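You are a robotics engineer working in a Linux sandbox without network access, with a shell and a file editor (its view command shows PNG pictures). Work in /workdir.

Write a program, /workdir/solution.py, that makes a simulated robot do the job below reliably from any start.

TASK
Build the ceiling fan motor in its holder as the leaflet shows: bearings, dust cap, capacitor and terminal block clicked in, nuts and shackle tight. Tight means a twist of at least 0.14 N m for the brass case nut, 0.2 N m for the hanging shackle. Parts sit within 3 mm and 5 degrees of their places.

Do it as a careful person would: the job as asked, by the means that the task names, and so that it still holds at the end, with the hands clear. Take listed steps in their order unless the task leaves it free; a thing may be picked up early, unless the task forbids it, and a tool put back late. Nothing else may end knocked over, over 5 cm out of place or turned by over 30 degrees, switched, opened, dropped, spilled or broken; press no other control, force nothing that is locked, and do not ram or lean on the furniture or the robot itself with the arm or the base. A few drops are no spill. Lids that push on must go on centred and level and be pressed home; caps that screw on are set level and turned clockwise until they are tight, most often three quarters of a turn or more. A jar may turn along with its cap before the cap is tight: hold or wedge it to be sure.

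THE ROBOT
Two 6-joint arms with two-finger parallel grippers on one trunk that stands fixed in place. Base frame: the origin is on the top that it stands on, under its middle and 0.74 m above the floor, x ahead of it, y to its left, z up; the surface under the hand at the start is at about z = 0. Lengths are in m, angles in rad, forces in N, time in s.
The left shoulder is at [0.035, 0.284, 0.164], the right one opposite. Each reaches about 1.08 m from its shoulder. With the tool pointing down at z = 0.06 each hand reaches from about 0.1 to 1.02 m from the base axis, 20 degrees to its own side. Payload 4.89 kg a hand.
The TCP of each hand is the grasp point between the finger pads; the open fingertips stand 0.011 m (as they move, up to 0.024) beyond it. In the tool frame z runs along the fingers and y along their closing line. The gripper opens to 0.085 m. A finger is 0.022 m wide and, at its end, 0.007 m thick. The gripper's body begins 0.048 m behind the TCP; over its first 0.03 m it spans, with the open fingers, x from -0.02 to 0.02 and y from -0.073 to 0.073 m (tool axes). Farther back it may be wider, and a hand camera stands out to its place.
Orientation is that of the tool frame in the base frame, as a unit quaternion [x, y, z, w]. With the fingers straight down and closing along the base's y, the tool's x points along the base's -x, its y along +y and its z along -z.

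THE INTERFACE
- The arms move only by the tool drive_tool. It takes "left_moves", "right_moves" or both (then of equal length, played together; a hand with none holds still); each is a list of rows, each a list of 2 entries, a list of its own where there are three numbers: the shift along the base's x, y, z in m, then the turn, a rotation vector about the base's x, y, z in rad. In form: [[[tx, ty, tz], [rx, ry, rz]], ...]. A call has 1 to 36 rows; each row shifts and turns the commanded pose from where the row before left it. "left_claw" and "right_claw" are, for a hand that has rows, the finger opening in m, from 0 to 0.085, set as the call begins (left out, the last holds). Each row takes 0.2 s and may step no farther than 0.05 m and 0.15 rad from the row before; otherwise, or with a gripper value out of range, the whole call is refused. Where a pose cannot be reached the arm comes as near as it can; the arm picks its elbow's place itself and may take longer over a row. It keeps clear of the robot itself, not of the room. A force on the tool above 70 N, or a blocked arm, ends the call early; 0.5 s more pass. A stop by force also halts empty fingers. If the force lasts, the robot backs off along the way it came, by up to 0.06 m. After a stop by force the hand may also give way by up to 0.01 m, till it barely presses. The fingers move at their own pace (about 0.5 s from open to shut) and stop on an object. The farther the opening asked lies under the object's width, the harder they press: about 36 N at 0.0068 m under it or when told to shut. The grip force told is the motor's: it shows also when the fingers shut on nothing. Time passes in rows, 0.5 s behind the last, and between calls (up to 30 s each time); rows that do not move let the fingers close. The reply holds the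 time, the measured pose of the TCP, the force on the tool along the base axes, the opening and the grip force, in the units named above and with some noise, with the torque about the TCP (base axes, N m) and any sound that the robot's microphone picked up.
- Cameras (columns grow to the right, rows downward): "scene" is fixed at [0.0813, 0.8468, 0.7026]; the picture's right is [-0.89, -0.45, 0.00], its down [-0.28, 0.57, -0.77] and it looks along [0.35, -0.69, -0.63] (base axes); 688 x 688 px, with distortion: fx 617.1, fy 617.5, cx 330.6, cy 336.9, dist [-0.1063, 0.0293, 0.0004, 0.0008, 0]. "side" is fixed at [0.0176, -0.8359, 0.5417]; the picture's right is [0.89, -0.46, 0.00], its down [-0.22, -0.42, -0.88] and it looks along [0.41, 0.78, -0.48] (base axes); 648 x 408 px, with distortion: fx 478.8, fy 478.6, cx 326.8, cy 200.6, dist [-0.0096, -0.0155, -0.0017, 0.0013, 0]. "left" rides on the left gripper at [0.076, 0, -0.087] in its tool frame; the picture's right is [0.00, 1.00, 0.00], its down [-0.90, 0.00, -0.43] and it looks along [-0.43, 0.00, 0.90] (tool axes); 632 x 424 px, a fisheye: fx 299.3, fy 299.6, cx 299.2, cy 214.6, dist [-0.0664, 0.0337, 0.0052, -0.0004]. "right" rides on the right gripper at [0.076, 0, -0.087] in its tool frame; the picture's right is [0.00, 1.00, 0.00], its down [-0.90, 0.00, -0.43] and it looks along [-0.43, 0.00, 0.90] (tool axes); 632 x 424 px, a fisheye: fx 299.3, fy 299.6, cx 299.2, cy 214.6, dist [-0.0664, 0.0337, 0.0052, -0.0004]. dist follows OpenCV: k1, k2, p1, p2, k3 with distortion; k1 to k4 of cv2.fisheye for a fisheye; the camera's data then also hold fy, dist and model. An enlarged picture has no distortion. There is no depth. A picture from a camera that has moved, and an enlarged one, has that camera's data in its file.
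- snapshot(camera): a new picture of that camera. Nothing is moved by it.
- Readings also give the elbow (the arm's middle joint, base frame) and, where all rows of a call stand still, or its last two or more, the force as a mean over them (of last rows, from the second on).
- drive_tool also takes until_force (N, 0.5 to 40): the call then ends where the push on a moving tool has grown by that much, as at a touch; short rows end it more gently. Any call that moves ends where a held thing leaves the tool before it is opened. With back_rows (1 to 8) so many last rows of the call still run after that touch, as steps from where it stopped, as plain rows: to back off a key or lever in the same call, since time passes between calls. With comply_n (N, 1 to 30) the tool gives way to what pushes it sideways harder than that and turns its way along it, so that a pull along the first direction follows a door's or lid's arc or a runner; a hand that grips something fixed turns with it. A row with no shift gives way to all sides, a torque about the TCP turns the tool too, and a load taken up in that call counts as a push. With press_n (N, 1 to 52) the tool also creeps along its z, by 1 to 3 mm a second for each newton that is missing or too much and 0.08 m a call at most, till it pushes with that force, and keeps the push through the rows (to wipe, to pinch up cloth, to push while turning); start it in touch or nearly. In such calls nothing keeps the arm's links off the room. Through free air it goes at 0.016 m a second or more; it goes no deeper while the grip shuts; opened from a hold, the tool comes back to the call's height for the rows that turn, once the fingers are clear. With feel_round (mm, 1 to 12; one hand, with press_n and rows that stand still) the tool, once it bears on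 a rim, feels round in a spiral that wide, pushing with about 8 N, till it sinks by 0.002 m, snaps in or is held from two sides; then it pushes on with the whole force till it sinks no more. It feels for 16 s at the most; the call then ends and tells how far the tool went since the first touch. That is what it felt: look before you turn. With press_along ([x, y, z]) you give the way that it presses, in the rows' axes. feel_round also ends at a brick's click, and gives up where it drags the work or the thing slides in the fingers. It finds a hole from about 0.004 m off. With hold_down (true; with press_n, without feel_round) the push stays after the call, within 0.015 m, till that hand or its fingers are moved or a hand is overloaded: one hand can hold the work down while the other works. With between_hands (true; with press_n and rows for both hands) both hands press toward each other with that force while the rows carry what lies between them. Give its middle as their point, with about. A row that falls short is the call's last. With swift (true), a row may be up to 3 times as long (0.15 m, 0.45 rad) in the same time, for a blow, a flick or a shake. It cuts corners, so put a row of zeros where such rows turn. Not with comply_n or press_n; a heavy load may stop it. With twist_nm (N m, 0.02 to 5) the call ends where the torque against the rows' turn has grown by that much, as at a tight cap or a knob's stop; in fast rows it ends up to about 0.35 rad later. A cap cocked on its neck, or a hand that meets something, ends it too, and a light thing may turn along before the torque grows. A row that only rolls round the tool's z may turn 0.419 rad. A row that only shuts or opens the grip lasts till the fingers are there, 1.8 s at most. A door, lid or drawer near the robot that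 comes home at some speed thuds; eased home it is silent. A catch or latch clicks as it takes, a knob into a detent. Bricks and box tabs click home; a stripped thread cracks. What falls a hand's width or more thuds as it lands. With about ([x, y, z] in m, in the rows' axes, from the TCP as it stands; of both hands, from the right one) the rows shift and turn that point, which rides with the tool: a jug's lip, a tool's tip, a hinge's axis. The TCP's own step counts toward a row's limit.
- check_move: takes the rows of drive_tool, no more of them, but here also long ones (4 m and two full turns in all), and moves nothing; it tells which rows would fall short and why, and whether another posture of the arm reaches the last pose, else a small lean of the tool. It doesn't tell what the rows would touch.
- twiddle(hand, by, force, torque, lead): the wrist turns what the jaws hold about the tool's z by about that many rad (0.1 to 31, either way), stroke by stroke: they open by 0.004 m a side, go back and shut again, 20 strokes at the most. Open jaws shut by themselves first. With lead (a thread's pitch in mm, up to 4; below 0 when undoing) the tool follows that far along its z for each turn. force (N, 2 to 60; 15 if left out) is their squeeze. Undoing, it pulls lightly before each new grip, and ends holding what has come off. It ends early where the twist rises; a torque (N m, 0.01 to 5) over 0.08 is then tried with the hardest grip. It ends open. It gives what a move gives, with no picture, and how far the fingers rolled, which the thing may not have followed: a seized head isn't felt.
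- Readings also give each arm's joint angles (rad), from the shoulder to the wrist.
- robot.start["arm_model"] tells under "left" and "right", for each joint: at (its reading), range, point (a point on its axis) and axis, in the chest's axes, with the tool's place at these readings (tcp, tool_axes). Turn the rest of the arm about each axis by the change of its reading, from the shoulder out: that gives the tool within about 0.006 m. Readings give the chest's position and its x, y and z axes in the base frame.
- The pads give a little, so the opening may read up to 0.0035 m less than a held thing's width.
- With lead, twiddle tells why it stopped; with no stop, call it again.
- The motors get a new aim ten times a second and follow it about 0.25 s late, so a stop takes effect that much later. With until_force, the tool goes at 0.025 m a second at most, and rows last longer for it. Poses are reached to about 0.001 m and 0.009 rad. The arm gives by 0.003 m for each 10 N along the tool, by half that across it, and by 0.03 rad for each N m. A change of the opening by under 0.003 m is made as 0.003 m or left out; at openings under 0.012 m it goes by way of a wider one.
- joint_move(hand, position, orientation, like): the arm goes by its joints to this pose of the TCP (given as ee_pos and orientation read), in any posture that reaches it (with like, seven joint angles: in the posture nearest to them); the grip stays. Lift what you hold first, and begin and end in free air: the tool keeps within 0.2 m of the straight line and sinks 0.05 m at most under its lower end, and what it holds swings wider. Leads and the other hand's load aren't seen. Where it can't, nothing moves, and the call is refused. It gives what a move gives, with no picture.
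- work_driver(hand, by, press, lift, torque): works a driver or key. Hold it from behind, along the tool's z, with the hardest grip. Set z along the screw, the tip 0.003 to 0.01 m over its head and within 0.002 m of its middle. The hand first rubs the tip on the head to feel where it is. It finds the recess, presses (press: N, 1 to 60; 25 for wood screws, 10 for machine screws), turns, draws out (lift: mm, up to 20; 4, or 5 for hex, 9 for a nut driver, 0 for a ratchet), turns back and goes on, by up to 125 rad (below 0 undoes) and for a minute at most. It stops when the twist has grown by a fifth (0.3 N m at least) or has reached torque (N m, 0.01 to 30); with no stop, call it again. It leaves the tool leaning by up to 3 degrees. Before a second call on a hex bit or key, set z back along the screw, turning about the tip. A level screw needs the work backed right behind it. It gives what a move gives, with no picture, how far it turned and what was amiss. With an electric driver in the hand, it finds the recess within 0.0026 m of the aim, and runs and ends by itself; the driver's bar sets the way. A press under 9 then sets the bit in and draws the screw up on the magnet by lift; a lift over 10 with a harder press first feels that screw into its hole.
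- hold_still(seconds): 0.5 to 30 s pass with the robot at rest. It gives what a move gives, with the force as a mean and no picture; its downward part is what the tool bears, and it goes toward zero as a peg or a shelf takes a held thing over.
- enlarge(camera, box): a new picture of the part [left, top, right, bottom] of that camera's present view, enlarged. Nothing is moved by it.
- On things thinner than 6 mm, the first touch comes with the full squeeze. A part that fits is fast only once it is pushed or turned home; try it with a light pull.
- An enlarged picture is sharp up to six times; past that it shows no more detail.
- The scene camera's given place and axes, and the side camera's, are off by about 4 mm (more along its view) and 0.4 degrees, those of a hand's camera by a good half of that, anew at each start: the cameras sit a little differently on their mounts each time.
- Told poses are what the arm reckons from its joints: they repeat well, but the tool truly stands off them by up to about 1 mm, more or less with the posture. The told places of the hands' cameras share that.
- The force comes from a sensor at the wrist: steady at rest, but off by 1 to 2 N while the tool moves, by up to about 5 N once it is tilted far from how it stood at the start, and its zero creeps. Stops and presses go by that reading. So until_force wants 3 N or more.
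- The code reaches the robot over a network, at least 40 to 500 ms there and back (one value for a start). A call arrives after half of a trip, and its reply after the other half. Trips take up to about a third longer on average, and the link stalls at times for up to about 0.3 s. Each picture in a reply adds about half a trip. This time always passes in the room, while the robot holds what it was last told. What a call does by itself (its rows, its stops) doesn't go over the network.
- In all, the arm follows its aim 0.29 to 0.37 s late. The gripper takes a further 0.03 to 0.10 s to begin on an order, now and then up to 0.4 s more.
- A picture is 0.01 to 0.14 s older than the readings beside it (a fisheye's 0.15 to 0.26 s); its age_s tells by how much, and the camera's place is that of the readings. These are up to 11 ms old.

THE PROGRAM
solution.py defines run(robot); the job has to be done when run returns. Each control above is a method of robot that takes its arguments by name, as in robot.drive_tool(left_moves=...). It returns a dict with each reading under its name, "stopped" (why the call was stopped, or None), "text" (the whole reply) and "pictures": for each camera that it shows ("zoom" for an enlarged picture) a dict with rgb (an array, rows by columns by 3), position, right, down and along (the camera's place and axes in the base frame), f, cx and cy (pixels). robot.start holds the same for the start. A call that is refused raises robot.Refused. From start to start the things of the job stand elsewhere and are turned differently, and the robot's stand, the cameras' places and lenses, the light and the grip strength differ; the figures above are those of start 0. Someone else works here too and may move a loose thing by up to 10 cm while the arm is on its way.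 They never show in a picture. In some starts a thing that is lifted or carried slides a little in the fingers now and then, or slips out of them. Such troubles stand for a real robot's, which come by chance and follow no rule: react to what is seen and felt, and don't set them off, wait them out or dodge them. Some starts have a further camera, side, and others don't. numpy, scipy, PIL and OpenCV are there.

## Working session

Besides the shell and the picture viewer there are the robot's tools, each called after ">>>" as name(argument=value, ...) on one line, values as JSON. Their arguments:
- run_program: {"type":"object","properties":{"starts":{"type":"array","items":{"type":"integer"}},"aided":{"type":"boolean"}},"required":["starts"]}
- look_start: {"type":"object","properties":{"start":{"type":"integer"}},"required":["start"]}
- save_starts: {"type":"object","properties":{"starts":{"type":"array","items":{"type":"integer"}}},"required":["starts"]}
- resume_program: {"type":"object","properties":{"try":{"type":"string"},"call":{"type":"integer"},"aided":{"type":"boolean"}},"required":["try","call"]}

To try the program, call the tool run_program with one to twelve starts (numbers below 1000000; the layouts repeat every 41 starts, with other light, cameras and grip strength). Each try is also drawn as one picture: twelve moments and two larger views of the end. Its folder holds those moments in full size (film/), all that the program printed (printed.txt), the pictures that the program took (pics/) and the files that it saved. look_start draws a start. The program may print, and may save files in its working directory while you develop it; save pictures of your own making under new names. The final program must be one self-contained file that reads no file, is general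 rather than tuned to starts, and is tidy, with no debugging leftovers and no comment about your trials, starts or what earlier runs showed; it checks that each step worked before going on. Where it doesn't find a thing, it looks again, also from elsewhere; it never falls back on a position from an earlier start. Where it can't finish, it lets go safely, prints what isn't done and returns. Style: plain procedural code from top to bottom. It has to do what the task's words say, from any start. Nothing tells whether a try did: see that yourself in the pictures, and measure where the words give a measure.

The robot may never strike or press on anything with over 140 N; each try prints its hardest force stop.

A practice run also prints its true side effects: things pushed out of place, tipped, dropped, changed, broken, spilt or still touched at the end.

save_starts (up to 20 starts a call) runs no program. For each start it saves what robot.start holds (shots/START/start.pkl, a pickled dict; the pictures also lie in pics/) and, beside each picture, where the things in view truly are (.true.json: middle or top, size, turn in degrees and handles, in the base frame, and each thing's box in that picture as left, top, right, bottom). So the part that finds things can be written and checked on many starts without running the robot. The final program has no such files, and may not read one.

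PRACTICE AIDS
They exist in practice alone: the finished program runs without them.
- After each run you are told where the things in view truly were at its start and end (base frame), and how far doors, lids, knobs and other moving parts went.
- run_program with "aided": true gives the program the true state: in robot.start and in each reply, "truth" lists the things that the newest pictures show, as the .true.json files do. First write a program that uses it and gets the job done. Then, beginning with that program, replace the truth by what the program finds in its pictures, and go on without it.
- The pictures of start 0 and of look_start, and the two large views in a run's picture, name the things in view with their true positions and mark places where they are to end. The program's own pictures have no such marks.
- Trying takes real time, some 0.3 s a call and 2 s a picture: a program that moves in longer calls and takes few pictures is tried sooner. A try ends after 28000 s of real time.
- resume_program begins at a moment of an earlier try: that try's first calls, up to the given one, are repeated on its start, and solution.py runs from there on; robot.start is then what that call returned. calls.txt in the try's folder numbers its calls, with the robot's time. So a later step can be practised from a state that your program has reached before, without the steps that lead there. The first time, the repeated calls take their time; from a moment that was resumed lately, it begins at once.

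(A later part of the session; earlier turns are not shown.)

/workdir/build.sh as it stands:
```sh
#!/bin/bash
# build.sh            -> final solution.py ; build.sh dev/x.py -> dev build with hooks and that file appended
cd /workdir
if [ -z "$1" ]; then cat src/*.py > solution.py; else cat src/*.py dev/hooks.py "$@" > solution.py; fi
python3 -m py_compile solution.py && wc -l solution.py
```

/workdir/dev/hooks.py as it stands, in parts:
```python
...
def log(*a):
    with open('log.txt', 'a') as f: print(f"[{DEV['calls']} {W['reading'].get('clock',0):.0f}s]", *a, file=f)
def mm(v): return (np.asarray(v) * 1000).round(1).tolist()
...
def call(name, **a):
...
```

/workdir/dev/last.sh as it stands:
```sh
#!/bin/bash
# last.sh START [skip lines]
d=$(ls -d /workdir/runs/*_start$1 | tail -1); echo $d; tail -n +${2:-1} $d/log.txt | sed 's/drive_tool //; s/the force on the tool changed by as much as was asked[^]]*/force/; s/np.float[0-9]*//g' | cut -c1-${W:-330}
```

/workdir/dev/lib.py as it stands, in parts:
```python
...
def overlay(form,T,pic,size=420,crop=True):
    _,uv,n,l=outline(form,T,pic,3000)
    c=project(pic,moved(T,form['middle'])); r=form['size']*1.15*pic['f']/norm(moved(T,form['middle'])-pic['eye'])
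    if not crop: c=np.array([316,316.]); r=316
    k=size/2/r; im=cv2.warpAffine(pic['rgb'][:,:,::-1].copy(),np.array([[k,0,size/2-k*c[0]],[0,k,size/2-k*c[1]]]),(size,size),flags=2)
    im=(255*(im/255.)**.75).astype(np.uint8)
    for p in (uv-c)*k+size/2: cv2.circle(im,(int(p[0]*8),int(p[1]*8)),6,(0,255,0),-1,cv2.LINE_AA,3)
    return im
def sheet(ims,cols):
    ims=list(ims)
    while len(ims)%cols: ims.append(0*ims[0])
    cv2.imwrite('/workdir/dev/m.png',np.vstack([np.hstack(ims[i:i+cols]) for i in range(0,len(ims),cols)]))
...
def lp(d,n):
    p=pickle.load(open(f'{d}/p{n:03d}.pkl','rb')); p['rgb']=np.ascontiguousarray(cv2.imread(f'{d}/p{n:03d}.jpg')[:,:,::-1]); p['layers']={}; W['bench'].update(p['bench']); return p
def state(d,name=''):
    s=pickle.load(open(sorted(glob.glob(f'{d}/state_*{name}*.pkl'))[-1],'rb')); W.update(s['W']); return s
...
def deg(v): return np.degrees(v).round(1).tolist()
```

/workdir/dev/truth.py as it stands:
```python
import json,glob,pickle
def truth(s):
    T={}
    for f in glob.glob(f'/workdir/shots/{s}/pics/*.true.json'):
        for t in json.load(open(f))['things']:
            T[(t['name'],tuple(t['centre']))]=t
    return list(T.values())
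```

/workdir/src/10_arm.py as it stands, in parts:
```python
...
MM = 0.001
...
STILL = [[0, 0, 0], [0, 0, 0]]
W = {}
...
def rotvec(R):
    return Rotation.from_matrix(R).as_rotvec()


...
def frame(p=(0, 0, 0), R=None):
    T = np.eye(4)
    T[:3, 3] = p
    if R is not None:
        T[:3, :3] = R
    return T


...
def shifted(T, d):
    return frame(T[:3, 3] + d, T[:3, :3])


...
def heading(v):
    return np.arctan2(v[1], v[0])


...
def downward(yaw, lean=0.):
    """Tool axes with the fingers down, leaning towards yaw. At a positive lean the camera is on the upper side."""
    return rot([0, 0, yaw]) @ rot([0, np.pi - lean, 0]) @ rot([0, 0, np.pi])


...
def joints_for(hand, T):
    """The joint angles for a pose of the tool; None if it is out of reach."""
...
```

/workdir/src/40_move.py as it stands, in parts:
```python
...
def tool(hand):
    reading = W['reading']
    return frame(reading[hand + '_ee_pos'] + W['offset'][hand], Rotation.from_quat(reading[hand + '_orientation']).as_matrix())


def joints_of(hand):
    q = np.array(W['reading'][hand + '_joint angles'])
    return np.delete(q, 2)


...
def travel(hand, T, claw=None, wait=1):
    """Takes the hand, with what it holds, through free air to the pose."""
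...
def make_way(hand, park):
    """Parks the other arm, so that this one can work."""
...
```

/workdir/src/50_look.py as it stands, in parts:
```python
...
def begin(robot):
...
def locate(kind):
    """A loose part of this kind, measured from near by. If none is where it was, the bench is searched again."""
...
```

```bash
cd /workdir && W=260 dev/last.sh 0 | grep -v tight
```

```text
/workdir/runs/016_start0
[139 357s] shaft p035 0.55 [-1.0, -1.2, 176.8] [-1.5, -0.4]
[143 364s] located spacer 37 0.84 [227.3, -243.4, 7.0] 0.0
[143 364s] plan True ['right', 0, 50] 1.32 [365.6, 30.4, 59.3]
[145 373s] hover spacer p039 0.87 0.87 search [-1.5, 0.0, 0.0] fit [-1.4, -0.1, -0.0] [0.1, 0.1, -0.0]
[152 385s] gripped [0.4, 0.0, 0.1] width 21.1 21.4 36.2 [0.  2.2 1.2]
[155 393s] in hand p040 0.52 0.68 [1.9, 0.7, -2.1] [0.3, -5.0, 0.5]
[159 400s] above [-0.8, -1.7, 180.1] [-1.9  0.2  1.3]
[159 400s] == checkpoint spacer_above real 39s cpu 2s
[160 403s] lowered 172.5 [-0.9, -2.0, 171.9] [-1.4  0.5  1.7]
[161 410s]    {'until_force': 5} -> ["stopped in row 34 (right hand): force] [373.8, 36.8, 119.9] F [-1.7, 0.3, 1.9] M [0.12, -0.25, 0.17] w 0.0211
[161 410s] lowered 62 [0.0, -1.7, 92.9] [-1.7  0.3  1.9]
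[162 434s]    {'press_n': 9, 'press_along': [0, 0, -1], 'feel_round': 3} -> ['the right tool went since the first touch: [0.0018, 0.0022, -0.0022]'] [375.1, 39.2, 85.1] F [0.7, 0.7, 8.2] M [0.0, -0.17, 0.17] w 0.0203
[162 434s] felt [1.5, 0.5, 58.1]
[163 435s]    {'until_force': 5} -> ["stopped in row 3 (right hand): force] [375.5, 39.2, 85.2] F [-1.0, -0.2, 2.2] M [0.06, -0.21, 0.2] w 0.0203
[163 435s] lowered 56 [1.7, 0.7, 58.2] [-1.  -0.2  2.2]
[165 441s] == checkpoint spacer real 104s cpu 2s
[169 448s] shaft p041 0.54 [1.2, -0.1, 176.6] [-1.3, -0.4]
[174 460s] located cover 43 0.76 [440.8, 230.8, 18.5] 0.0
[174 460s] plan True ['left', 0, 40] 0.98 [365.6, 30.4, 42.0]
[176 468s] hover cover p045 0.25 -0.08 search [-7.5, -2.5, 0.0] fit [-0.2, 0.0, -0.0] [0.0, 0.0, -0.7]
[176 468s] MISSING the cover has been moved
[180 482s] found again cover 0.85 [448.6, 302.2, 18.2]
[184 488s] located cover 47 0.77 [448.8, 302.1, 18.5] 0.0
[184 488s] plan True ['left', 1, 40] 0.89 [365.6, 30.4, 42.0]
[186 495s] hover cover p049 0.73 0.74 search [0.0, 0.5, 0.0] fit [0.2, 0.5, 0.0] [0.1, -0.1, -0.4]
[195 510s] gripped [0.5, -0.6, 0.5] width 43.7 44.0 35.4 [-1.3 -1.  -0.6]
[196 512s] [ 0.2 -0.9 -3.4]
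[198 519s] in hand p050 0.45 0.73 [-1.3, 1.1, -0.4] [-0.1, 0.1, -0.2]
[202 526s] above [1.0, -0.5, 157.4] [ 0.3  0.6 -2.4]
[202 526s] == checkpoint cover_above real 164s cpu 6s
[203 529s] lowered 149.5 [1.8, -0.5, 149.6] [ 0.3  0.5 -1.7]
[204 537s]    {'until_force': 5} -> ["stopped in row 36 (left hand): force] [372.1, 26.7, 112.9] F [-0.4, 0.2, -1.7] M [-0.09, -0.16, 0.04] w 0.0437
[204 537s] lowered 45 [0.9, -0.2, 63.0] [-0.4  0.2 -1.7]
[205 555s]    {'press_n': 9, 'press_along': [0, 0, -1], 'feel_round': 3} -> ['the left tool went since the first touch: [0.0023, 0.002, -0.0008]'] [374.8, 28.1, 111.6] F [-1.4, 1.9, 6.7] M [0.07, 0.01, 0.04] w 0.0429
[205 555s] felt [3.9, 1.4, 61.6]
[206 556s]    {'until_force': 5} -> ["stopped in row 2 (left hand): force] [374.7, 28.2, 111.7] F [-0.4, 1.1, -2.4] M [-0.15, -0.09, 0.09] w 0.0429
[206 556s] lowered 39 [3.9, 1.4, 61.7] [-0.4  1.1 -2.4]
[207 574s]    {'press_n': 9, 'press_along': [0, 0, -1], 'feel_round': 3} -> ['the left tool went since the first touch: [0.0026, -0.0004, 0.0]'] [377.3, 27.8, 111.6] F [-0.6, 2.2, 5.2] M [0.14, -0.02, 0.21] w 0.0429
[207 574s] felt [6.3, 1.3, 61.7]
[209 580s] == checkpoint cover real 235s cpu 6s
[214 592s] located washer 51 0.87 [438.0, -258.6, 21.0] 0.0
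[214 592s] plan True ['right', 0, 0] 2.27 [438.6, 30.3, 52.0]
[216 594s] hover washer p053 0.83 0.82 search [0.0, 0.0, 0.0] fit [0.1, -0.2, -0.1] [0.1, 0.0, -0.1]
[225 610s] gripped [0.0, -0.1, -0.0] width 16.0 16.0 35.9 [-0.3  0.7  0.2]
[229 623s] in hand p054 0.48 0.82 [-2.9, -0.5, 2.1] [0.4, -1.7, 0.0]
[233 630s] above [73.8, 0.5, 69.2] [ 1.3 -0.4 35.4]
[233 630s] == checkpoint washer_above real 271s cpu 6s
[234 631s]    {'until_force': 5} -> ["stopped in row 4 (right hand): force] [443.5, 30.2, 92.1] F [-0.6, 0.1, 3.9] M [0.0, -0.08, -0.02] w 0.016
[234 631s] lowered 59 [73.9, 0.4, 69.5] [-0.6  0.1  3.9]
[235 648s]    {'press_n': 9, 'press_along': [0, 0, -1], 'feel_round': 3} -> ['the right tool went since the first touch: [0.003, -0.0004, 0.0]'] [446.4, 29.5, 91.9] F [0.5, 3.6, 7.1] M [-0.13, -0.05, 0.01] w 0.016
[235 648s] felt [76.8, -0.1, 69.3]
[236 650s]    {'until_force': 5} -> ["stopped in row 3 (right hand): force] [446.3, 29.6, 91.9] F [-0.2, 1.4, 3.1] M [-0.13, -0.13, -0.02] w 0.016
[236 650s] lowered 53 [76.7, -0.1, 69.3] [-0.2  1.4  3.1]
[237 667s]    {'press_n': 9, 'press_along': [0, 0, -1], 'feel_round': 3} -> ['the right tool went since the first touch: [0.0031, 0.0013, -0.0001]'] [449.2, 30.8, 91.8] F [-2.2, 0.9, 9.0] M [-0.16, 0.04, 0.0] w 0.016
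[237 667s] felt [79.5, 0.9, 69.2]
[238 669s]    {'until_force': 5} -> ["stopped in row 4 (right hand): force] [449.3, 30.4, 91.9] F [-1.7, 2.1, 3.0] M [-0.09, -0.07, -0.03] w 0.016
[238 669s] lowered 47 [79.6, 0.6, 69.3] [-1.7  2.1  3. ]
[239 686s]    {'press_n': 9, 'press_along': [0, 0, -1], 'feel_round': 3} -> ['the right tool went since the first touch: [0.0031, 0.0001, 0.0]'] [452.4, 30.4, 91.8] F [-2.7, 3.7, 9.3] M [-0.07, 0.08, 0.03] w 0.016
[239 686s] felt [82.7, 0.6, 69.2]
[242 691s] == checkpoint washer real 401s cpu 7s
[247 707s] located washer 56 0.88 [437.8, -304.4, 21.0] 0.0
[247 707s] plan True ['right', 0, 0] 2.44 [329.2, 93.6, 52.0]
[250 719s] hover washer p058 0.83 0.85 search [-0.5, 0.0, 0.0] fit [-0.1, 0.0, 0.0] [0.0, 0.0, 0.0]
[257 731s] gripped [-0.3, 0.1, -0.1] width 16.0 16.0 34.9 [-0.7  0.5  0.4]
[261 745s] in hand p059 0.51 0.73 [-0.7, -0.3, 2.5] [-0.8, -0.2, 0.0]
[265 752s] above [-36.5, 63.6, 68.6] [-3.8 -0.2 15.4]
[265 752s] == checkpoint washer_above real 468s cpu 7s
[266 753s]    {'until_force': 5} -> ["stopped in row 3 (right hand): force] [326.8, 97.3, 91.9] F [-0.4, 0.9, 1.6] M [-0.06, -0.1, 0.02] w 0.016
[266 753s] lowered 59 [-36.6, 63.7, 68.6] [-0.4  0.9  1.6]
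[267 771s]    {'press_n': 9, 'press_along': [0, 0, -1], 'feel_round': 3} -> ['the right tool went since the first touch: [0.0026, -0.0004, 0.0]'] [329.8, 96.6, 91.7] F [-1.2, 1.9, 7.2] M [-0.01, -0.02, 0.03] w 0.016
[267 771s] felt [-33.5, 63.0, 68.4]
[268 772s]    {'until_force': 5} -> ["stopped in row 3 (right hand): force] [330.1, 95.9, 91.8] F [-1.2, -0.1, 2.7] M [-0.06, -0.06, -0.01] w 0.016
[268 772s] lowered 53 [-33.2, 62.3, 68.5] [-1.2 -0.1  2.7]
[269 790s]    {'press_n': 9, 'press_along': [0, 0, -1], 'feel_round': 3} -> ['the right tool went since the first touch: [0.003, -0.0004, 0.0]'] [333.1, 95.4, 91.8] F [-0.1, 3.2, 6.7] M [0.02, -0.03, -0.01] w 0.016
[269 790s] felt [-30.2, 61.8, 68.5]
[270 792s]    {'until_force': 5} -> ["stopped in row 4 (right hand): force] [333.1, 94.6, 91.8] F [-1.1, 0.6, 1.3] M [0.0, -0.06, -0.01] w 0.016
[270 792s] lowered 47 [-30.3, 61.0, 68.5] [-1.1  0.6  1.3]
[271 809s]    {'press_n': 9, 'press_along': [0, 0, -1], 'feel_round': 3} -> ['the right tool went since the first touch: [0.0033, -0.0003, 0.0]'] [336.7, 94.0, 91.8] F [0.0, 2.7, 6.9] M [-0.03, -0.07, 0.09] w 0.016
[271 809s] felt [-26.6, 60.4, 68.5]
[274 813s] == checkpoint washer real 701s cpu 7s
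[278 823s] located washer 61 0.85 [437.9, -350.6, 21.0] 0.0
[278 823s] plan True ['right', 0, 0] 2.24 [329.1, -32.8, 52.0]
[280 827s] hover washer p063 0.89 0.87 search [0.0, -0.5, 0.0] fit [0.1, 0.0, -0.1] [0.1, 0.0, 0.0]
[287 839s] gripped [-0.6, 0.0, -0.1] width 16.0 16.0 35.7 [-0.3  0.6  0.3]
[290 848s] in hand p064 0.42 0.7 [-3.3, 0.9, 2.8] [0.1, -2.3, -0.0]
[294 855s] above [-36.5, -63.1, 69.3] [-7.5 -1.8 24.2]
[294 855s] == checkpoint washer_above real 753s cpu 8s
[295 857s]    {'until_force': 5} -> ["stopped in row 3 (right hand): force] [326.3, -37.9, 91.8] F [-0.2, 0.7, 1.5] M [0.0, -0.11, 0.04] w 0.016
[295 857s] lowered 59 [-36.4, -63.0, 69.3] [-0.2  0.7  1.5]
[296 874s]    {'press_n': 9, 'press_along': [0, 0, -1], 'feel_round': 3} -> ['the right tool went since the first touch: [0.0, -0.0027, 0.0]'] [326.4, -41.0, 91.7] F [2.0, 0.9, 7.2] M [0.09, -0.16, 0.05] w 0.016
[296 874s] felt [-36.2, -66.1, 69.2]
[297 876s]    {'until_force': 5} -> ["stopped in row 2 (right hand): force] [325.3, -41.4, 91.9] F [0.7, 0.5, 1.7] M [0.01, -0.02, 0.03] w 0.016
[297 876s] lowered 53 [-37.4, -66.5, 69.4] [0.7 0.5 1.7]
[298 893s]    {'press_n': 9, 'press_along': [0, 0, -1], 'feel_round': 3} -> ['the right tool went since the first touch: [-0.0007, -0.0025, 0.0]'] [324.2, -44.0, 91.8] F [3.0, 1.0, 7.7] M [0.06, -0.15, 0.05] w 0.016
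[298 893s] felt [-38.4, -69.1, 69.3]
[299 895s]    {'until_force': 5} -> ["stopped in row 2 (right hand): force] [323.5, -44.5, 91.7] F [0.2, 0.1, 0.9] M [0.07, -0.05, 0.0] w 0.016
[299 895s] lowered 47 [-39.2, -69.6, 69.2] [0.2 0.1 0.9]
[300 912s]    {'press_n': 9, 'press_along': [0, 0, -1], 'feel_round': 3} -> ['the right tool went since the first touch: [0.0015, -0.0025, 0.0]'] [324.6, -47.8, 91.7] F [2.4, 2.0, 10.1] M [0.03, -0.13, 0.06] w 0.0156
[300 912s] felt [-38.1, -72.8, 69.2]
[303 916s] == checkpoint washer real 996s cpu 8s
[307 922s] located nut 66 0.78 [229.9, -380.8, 9.9] 90.0
[307 922s] plan False ['right', 0, -30] 1.37 [365.0, -140.0, 0.0]
[310 934s] hover nut p068 0.73 0.66 search [1.0, -1.0, 0.0] fit [0.7, -0.8, -0.1] [-0.1, -0.0, -0.1]
[319 949s] gripped [-0.1, 0.6, 0.3] width 19.9 19.8 35.5 [ 0.1 -1.4  2.8]
[323 961s] in hand p069 0.28 0.65 [-1.0, 1.0, -0.5] [-0.1, 1.2, 0.2]
[325 967s]    {'until_force': 3.5} -> ["stopped in row 7 (right hand): force] [351.1, -148.6, 33.8] F [1.1, 0.7, 1.5] M [0.02, 0.13, 0.0] w 0.0199
[325 967s] set down 0.4
[331 977s] located nut 70 0.68 [364.2, -140.7, 14.0] 0.0
[331 977s] plan True ['right', 0, 0] 0.78 [329.2, 93.6, 52.0]
[333 982s] hover nut p072 0.74 0.71 search [0.0, 0.5, 0.0] fit [0.3, 0.3, -0.1] [-0.0, -0.3, 0.1]
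[342 997s] gripped [0.2, -0.7, 0.0] width 19.5 19.8 35.3 [-0.6 -0.4  0.9]
[345 1006s] in hand p073 0.29 0.47 [-1.9, 0.5, 0.5] [-2.0, -0.5, -0.1]
[348 1011s] [-36.5, 64.3, 69.4] [[-7.33091960e-04 -9.99999282e-01  9.48369694e-04  3.29258945e-01]
 [-9.99999592e-01  7.33591998e-04  5.27020065e-04  9.23837221e-02]
 [-5.27715403e-04 -9.47982953e-04 -9.99999411e-01  8.98493130e-02]
 [ 0.00000000e+00  0.00000000e+00  0.00000000e+00  1.00000000e+00]] [ 0.855  0.326  1.833  2.162  1.573 -0.709]
[349 1014s]    {'until_force': 4} -> ["stopped in row 12 (right hand): force] [328.8, 92.4, 98.7] F [-1.5, 1.5, 2.5] M [0.1, -0.05, 0.03] w 0.0191
[349 1014s] [-35.7, 63.4, 60.3]
[349 1014s] == checkpoint nut_touch real 1097s cpu 12s
```

```bash
cd /workdir && cat > dev/q.py <<'E'
exec(open('/workdir/dev/lib.py').read())
d='runs/016_start0'; state(d,'cover_above'); th=W['held']['left']; f=SH['cover']
print(deg(heading(th['T'][:3,0])))
ims=[overlay(f,th['T'],lp(d,n),620) for n in (47,48,49)]
p=lp(d,50); ims+=[overlay(f,p['tool']@th['grip'],p,620,False)]
ims+=[cv2.resize(lp(d,n)['rgb'][:,:,::-1],(620,620)) for n in (55,60)]
sheet(ims,3)
E
python3 dev/q.py; grep -A1 "in hand" runs/016_start0/log.txt | cut -c1-120
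```

```text
27.9
[155 393s] in hand p040 0.52 0.68 [1.9, 0.7, -2.1] [0.3, -5.0, 0.5]
[155 393s]    tight 0.69 [0.5, 0.7, 0.3] [0.0, 0.0, 0.0]
--
[198 519s] in hand p050 0.45 0.73 [-1.3, 1.1, -0.4] [-0.1, 0.1, -0.2]
[198 519s]    tight 0.73 [-1.2, 1.1, -0.5] [-0.2, 0.0, -0.1]
--
[229 623s] in hand p054 0.48 0.82 [-2.9, -0.5, 2.1] [0.4, -1.7, 0.0]
[229 623s]    tight 0.83 [-1.1, -0.5, -0.5] [-0.0, -0.0, -0.0]
--
[261 745s] in hand p059 0.51 0.73 [-0.7, -0.3, 2.5] [-0.8, -0.2, 0.0]
[261 745s]    tight 0.72 [0.7, -0.4, 0.4] [0.0, 0.1, -0.0]
--
[290 848s] in hand p064 0.42 0.7 [-3.3, 0.9, 2.8] [0.1, -2.3, -0.0]
[290 848s]    tight 0.67 [-1.0, 0.9, -0.5] [0.0, 0.0, -0.0]
--
[323 961s] in hand p069 0.28 0.65 [-1.0, 1.0, -0.5] [-0.1, 1.2, 0.2]
[323 961s]    tight 0.65 [-1.1, 1.0, -0.6] [0.1, 0.2, -0.0]
--
[345 1006s] in hand p073 0.29 0.47 [-1.9, 0.5, 0.5] [-2.0, -0.5, -0.1]
[345 1006s]    tight 0.42 [-1.4, 0.1, -0.7] [-0.1, 0.0, -0.0]
```

View /workdir/dev/m.png

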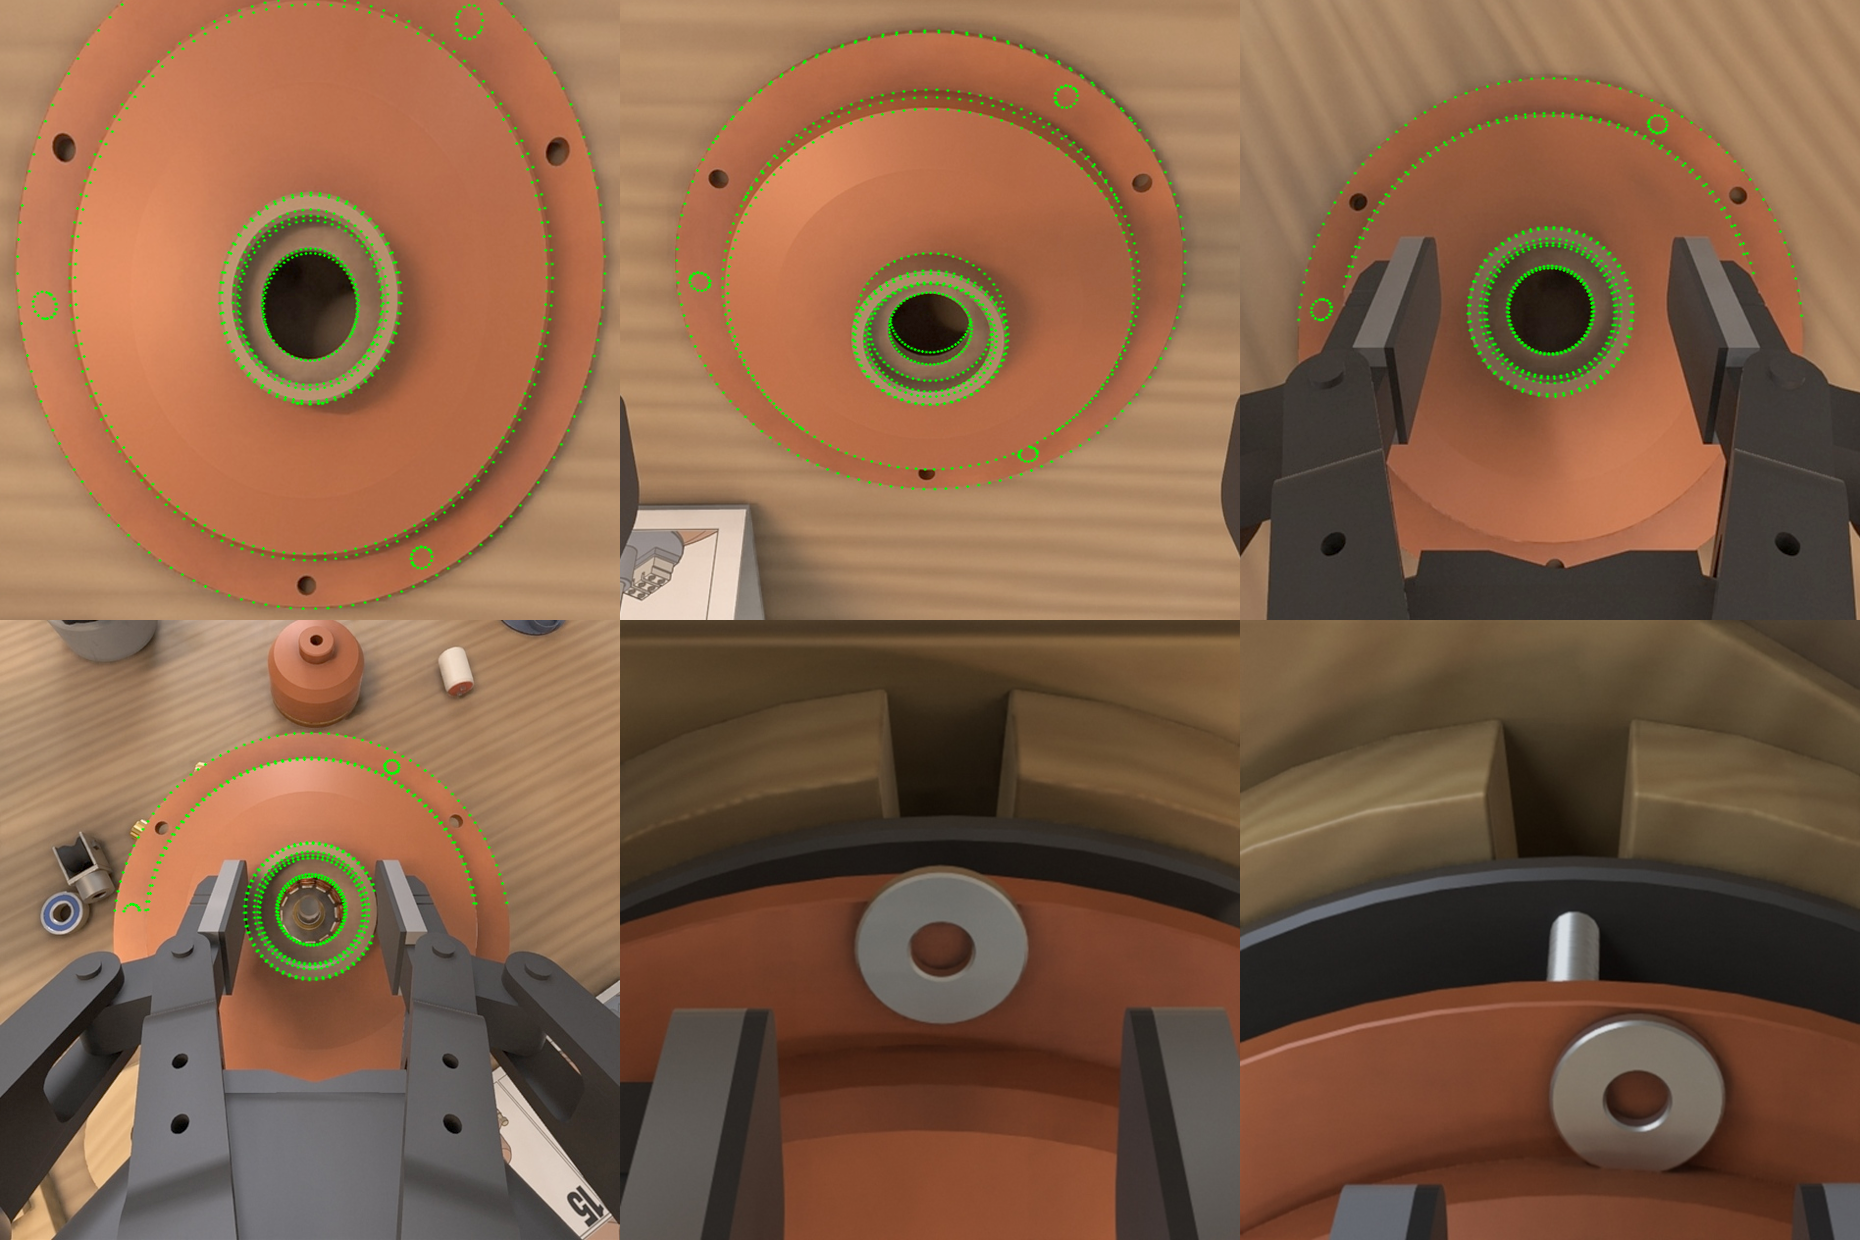

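```bash
cd /workdir
cat > dev/e9.py <<'E'
def run(robot):
    try:
        begin(robot); h = 'right'
        T0 = frame((0.365, 0.03, 0.22), downward(np.pi + 0.8, 0.7)); make_way(h, 0); travel(h, T0)
        rs = np.random.RandomState(0); C = T0.copy()
        def go(d, n=1, wait=0, tag=''):
            nonlocal C
            call('drive_tool', right_moves=[[(np.array(d) * MM / n).tolist(), [0, 0, 0]]] * n + [STILL] * wait)
            C = shifted(C, np.array(d) * MM)
            log(tag, np.round(d, 1).tolist(), n, wait, 'err', mm(tool(h)[:3, 3] - C[:3, 3]), mm(rotvec(tool(h)[:3, :3] @ C[:3, :3].T)), 'q', mm(joints_of(h) - joints_for(h, C)))
        go((0, 0, 0), 1, 3); go((0, 0, 0), 1, 10)
        for d in ((10, 0, 0), (-10, 0, 0), (0, 10, 0), (0, -10, 0), (0, 0, 10), (0, 0, -10)):
            go(d, 1, 0); go((0, 0, 0), 1, 3, ' wait')
        for i in range(8): go((0, 0, -3), 3)
        for i in range(8): go((0.3, 0.2, 0))
        for i in range(6): go(rs.randn(3) * 2)
        for i in range(4): go((0, 0, 3)); go((0, 0, -3))
    except Exception:
        log(traceback.format_exc())
E
./build.sh dev/e9.py
```

```text
1604 solution.py
```

>>> run_program(starts=[0])

```text
start 0: the program ran to its end; ended at 74 s after 47 calls; force stops 0; side effects: none; picture: runs/017_start0/film.png
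truly, at the start (base frame, m): bright rotor ring middle [0.621, 0.421, 0.01], turned 5.0 degrees; rewound stator middle [0.441, -0.148, 0.082], turned -69.0 degrees; brass spacer middle [0.227, -0.244, 0.007], turned -83.0 degrees; small copper-brown cover middle [0.44, 0.23, 0.019], turned -90.0 degrees; case washer middle [0.438, -0.259, 0.021], turned -90.0 degrees; case washer middle [0.438, -0.305, 0.021], turned -90.0 degrees; case washer middle [0.438, -0.351, 0.021], turned -90.0 degrees; blue carrier plate middle [0.204, 0.397, 0.014], turned -13.0 degrees; black rubber sleeve middle [0.301, -0.342, 0.014], turned -51.0 degrees; copper-brown canopy middle [0.176, 0.147, 0.034], turned 104.0 degrees; red-sealed bearing middle [0.184, -0.294, 0.005], turned 33.0 degrees; brass case nut middle [0.214, 0.016, 0.01], turned 49.0 degrees; brass case nut middle [0.238, -0.057, 0.01], turned 30.0 degrees; brass case nut middle [0.23, -0.382, 0.01], turned 114.0 degrees; blue-sealed bearing middle [0.261, -0.148, 0.006], turned -2.0 degrees; steel dust cap middle [0.548, -0.386, 0.006], turned 168.0 degrees
truly, at the end (base frame, m): bright rotor ring middle [0.621, 0.421, 0.01], turned 5.0 degrees; rewound stator middle [0.441, -0.148, 0.082], turned -69.0 degrees; brass spacer middle [0.227, -0.244, 0.007], turned -83.0 degrees; small copper-brown cover middle [0.44, 0.23, 0.019], turned -90.0 degrees; case washer middle [0.438, -0.259, 0.021], turned -90.0 degrees; case washer middle [0.438, -0.305, 0.021], turned -90.0 degrees; case washer middle [0.438, -0.351, 0.021], turned -90.0 degrees; blue carrier plate middle [0.204, 0.397, 0.014], turned -13.0 degrees; black rubber sleeve middle [0.301, -0.342, 0.014], turned -51.0 degrees; copper-brown canopy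 middle [0.176, 0.147, 0.034], turned 104.0 degrees; red-sealed bearing middle [0.184, -0.294, 0.005], turned 33.0 degrees; brass case nut middle [0.214, 0.016, 0.01], turned 49.0 degrees; brass case nut middle [0.238, -0.057, 0.01], turned 30.0 degrees; brass case nut middle [0.23, -0.382, 0.01], turned 114.0 degrees; blue-sealed bearing middle [0.261, -0.148, 0.006], turned -2.0 degrees; steel dust cap middle [0.548, -0.386, 0.006], turned 168.0 degrees
```

```bash
cd /workdir && W=260 dev/last.sh 0 | cut -d']' -f2-
```

```text
/workdir/runs/017_start0
  [0, 0, 0] 1 3 err [0.4, 0.3, 0.3] [3.3, -3.7, -4.9] q [-0.9, -2.3, 2.3, 5.1, -1.6, 1.7]
  [0, 0, 0] 1 10 err [0.4, 0.3, 0.3] [3.3, -3.7, -4.9] q [-0.9, -2.3, 2.3, 5.1, -1.6, 1.7]
  [10, 0, 0] 1 0 err [0.2, 0.4, -0.7] [2.6, -1.9, -5.2] q [-2.1, -1.7, 4.5, 6.6, -2.8, 2.2]
  wait [0, 0, 0] 1 3 err [0.3, 0.5, -0.5] [3.3, -3.7, -4.9] q [-2.1, -1.7, 4.5, 6.6, -2.8, 2.2]
  [-10, 0, 0] 1 0 err [-0.3, 0.0, -0.2] [3.3, -3.7, -4.9] q [-0.9, -2.3, 4.3, 6.1, -3.6, 3.7]
  wait [0, 0, 0] 1 3 err [-0.3, 0.0, -0.2] [3.3, -3.7, -4.9] q [-0.9, -2.3, 4.3, 6.1, -3.6, 3.7]
  [0, 10, 0] 1 0 err [-0.4, 0.4, -0.4] [2.0, -2.2, -6.9] q [0.4, -2.3, 4.4, 4.6, -1.7, 4.5]
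  wait [0, 0, 0] 1 3 err [-0.2, 0.2, -0.3] [3.3, -3.7, -4.9] q [-1.6, -2.3, 4.4, 6.6, -3.7, 2.5]
  [0, -10, 0] 1 0 err [-0.1, 0.3, -0.2] [3.3, -3.7, -4.9] q [-0.9, -2.3, 4.3, 6.1, -3.6, 3.7]
  wait [0, 0, 0] 1 3 err [-0.2, 0.4, -0.2] [3.3, -3.7, -4.9] q [-0.9, -2.3, 4.3, 6.1, -3.6, 3.7]
  [0, 0, 10] 1 0 err [-0.2, 0.2, 0.0] [3.3, -3.7, -4.9] q [-0.9, -2.8, 3.5, 5.9, -3.6, 3.7]
  wait [0, 0, 0] 1 3 err [-0.2, 0.2, -0.1] [3.3, -3.7, -4.9] q [-0.9, -2.8, 3.5, 5.9, -3.6, 3.7]
  [0, 0, -10] 1 0 err [-0.2, 0.4, -0.5] [3.3, -3.7, -4.9] q [-0.9, -2.3, 2.3, 5.1, -3.6, 3.7]
  wait [0, 0, 0] 1 3 err [-0.2, 0.4, -0.3] [3.3, -3.7, -4.9] q [-0.9, -2.3, 2.3, 6.1, -3.6, 3.7]
  [0, 0, -3] 3 0 err [0.0, 0.4, -0.5] [2.3, -1.3, -4.4] q [-0.9, -1.5, 3.3, 6.1, -3.6, 3.7]
  [0, 0, -3] 3 0 err [-0.2, 0.5, 0.1] [3.3, -3.7, -4.9] q [-0.9, -2.7, 3.5, 4.0, -3.6, 3.7]
  [0, 0, -3] 3 0 err [-0.1, 0.4, 0.3] [3.3, -3.7, -4.9] q [-0.9, -2.9, 2.7, 3.9, -3.6, 3.7]
  [0, 0, -3] 3 0 err [-0.1, 0.6, 0.2] [3.3, -3.7, -4.9] q [-0.9, -2.2, 2.0, 3.9, -3.6, 3.7]
  [0, 0, -3] 3 0 err [-0.2, 0.4, 0.1] [3.3, -3.7, -4.9] q [-0.9, -3.6, 3.3, 3.9, -3.6, 3.7]
  [0, 0, -3] 3 0 err [-0.2, 0.4, 0.1] [3.3, -3.7, -4.9] q [-0.9, -3.0, 2.8, 4.0, -3.6, 3.7]
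  [0, 0, -3] 3 0 err [-0.2, 0.3, 0.3] [3.3, -3.7, -4.9] q [-0.9, -2.5, 2.3, 4.0, -3.6, 3.7]
  [0, 0, -3] 3 0 err [0.0, 0.5, 0.0] [3.3, -3.7, -4.9] q [-0.9, -3.0, 3.8, 6.1, -3.6, 3.7]
  [0.3, 0.2, 0.0] 1 0 err [-0.4, 0.2, 0.1] [3.3, -3.7, -4.9] q [-0.8, -3.8, 5.2, 6.6, -3.6, 3.7]
  [0.3, 0.2, 0.0] 1 0 err [0.2, 0.3, -0.4] [3.3, -3.7, -4.9] q [-0.8, -2.7, 3.5, 5.1, -1.7, 1.8]
  [0.3, 0.2, 0.0] 1 0 err [-0.1, 0.2, -0.3] [3.3, -3.7, -4.9] q [-0.7, -3.5, 4.9, 5.6, -1.7, 1.9]
  [0.3, 0.2, 0.0] 1 0 err [-0.4, 0.0, -0.3] [3.3, -3.7, -4.9] q [-0.6, -4.3, 6.2, 6.0, -1.8, 1.9]
  [0.3, 0.2, 0.0] 1 0 err [0.1, 0.2, -0.2] [3.3, -3.7, -4.9] q [-0.5, -1.2, 3.6, 5.5, -1.8, 2.0]
  [0.3, 0.2, 0.0] 1 0 err [-0.2, 0.0, -0.2] [3.3, -3.7, -4.9] q [-0.4, -4.0, 4.9, 6.0, -1.9, 2.0]
  [0.3, 0.2, 0.0] 1 0 err [-0.5, -0.2, -0.2] [3.3, -3.7, -4.9] q [-0.4, -2.9, 6.3, 6.5, -1.9, 2.1]
  [0.3, 0.2, 0.0] 1 0 err [0.3, 0.1, -0.4] [3.3, -3.7, -4.9] q [-2.3, -2.8, 4.6, 5.0, -2.0, 2.2]
  [3.5, 0.8, 2.0] 1 0 err [-0.4, 0.5, -0.1] [3.3, -3.7, -4.9] q [0.3, -3.7, 3.2, 6.6, -3.6, 4.2]
  [4.5, 3.7, -2.0] 1 0 err [-0.5, 0.3, -0.4] [3.3, -3.7, -4.9] q [-1.3, -3.0, 5.7, 5.7, -2.9, 2.4]
  [1.9, -0.3, -0.2] 1 0 err [0.1, 0.5, -0.2] [3.3, -3.7, -4.9] q [-0.1, -1.4, 3.9, 6.5, -2.3, 3.1]
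  [0.8, 0.3, 2.9] 1 0 err [0.2, 0.4, -0.0] [3.3, -3.7, -4.9] q [0.3, -1.9, 3.3, 5.4, -2.6, 3.5]
  [1.5, 0.2, 0.9] 1 0 err [-0.3, 0.6, 0.1] [3.3, -3.7, -4.9] q [-0.5, -3.4, 2.5, 5.1, -3.4, 4.4]
  [0.7, 3.0, -0.4] 1 0 err [-0.1, 0.4, 0.4] [3.3, -3.7, -4.9] q [-1.0, -3.8, 2.4, 3.7, -3.7, 3.5]
  [0, 0, 3] 1 0 err [-0.0, 0.3, -0.5] [3.3, -3.7, -4.9] q [-1.0, -2.5, 5.1, 5.7, -3.7, 3.5]
  [0, 0, -3] 1 0 err [-0.1, 0.2, 0.1] [3.3, -3.7, -4.9] q [-1.0, -3.8, 2.4, 5.7, -3.7, 3.5]
  [0, 0, 3] 1 0 err [-0.1, 0.3, -0.5] [3.3, -3.7, -4.9] q [-1.0, -2.5, 5.1, 7.7, -3.7, 2.5]
  [0, 0, -3] 1 0 err [-0.1, 0.2, -0.1] [3.3, -3.7, -4.9] q [-1.0, -3.8, 2.4, 5.7, -3.7, 2.5]
  [0, 0, 3] 1 0 err [-0.0, 0.4, 0.7] [3.3, -3.7, -4.9] q [-1.0, -3.5, 3.1, 3.7, -3.7, 2.5]
  [0, 0, -3] 1 0 err [0.1, 0.4, 0.0] [3.3, -3.7, -4.9] q [-1.0, -3.8, 2.4, 5.7, -3.7, 2.5]
  [0, 0, 3] 1 0 err [-0.1, 0.5, 0.2] [3.3, -3.7, -4.9] q [-1.0, -3.5, 3.1, 5.7, -3.7, 2.5]
  [0, 0, -3] 1 0 err [-0.0, 0.4, -0.4] [3.3, -3.7, -4.9] q [-1.0, -1.8, 2.4, 5.7, -3.7, 2.5]
```

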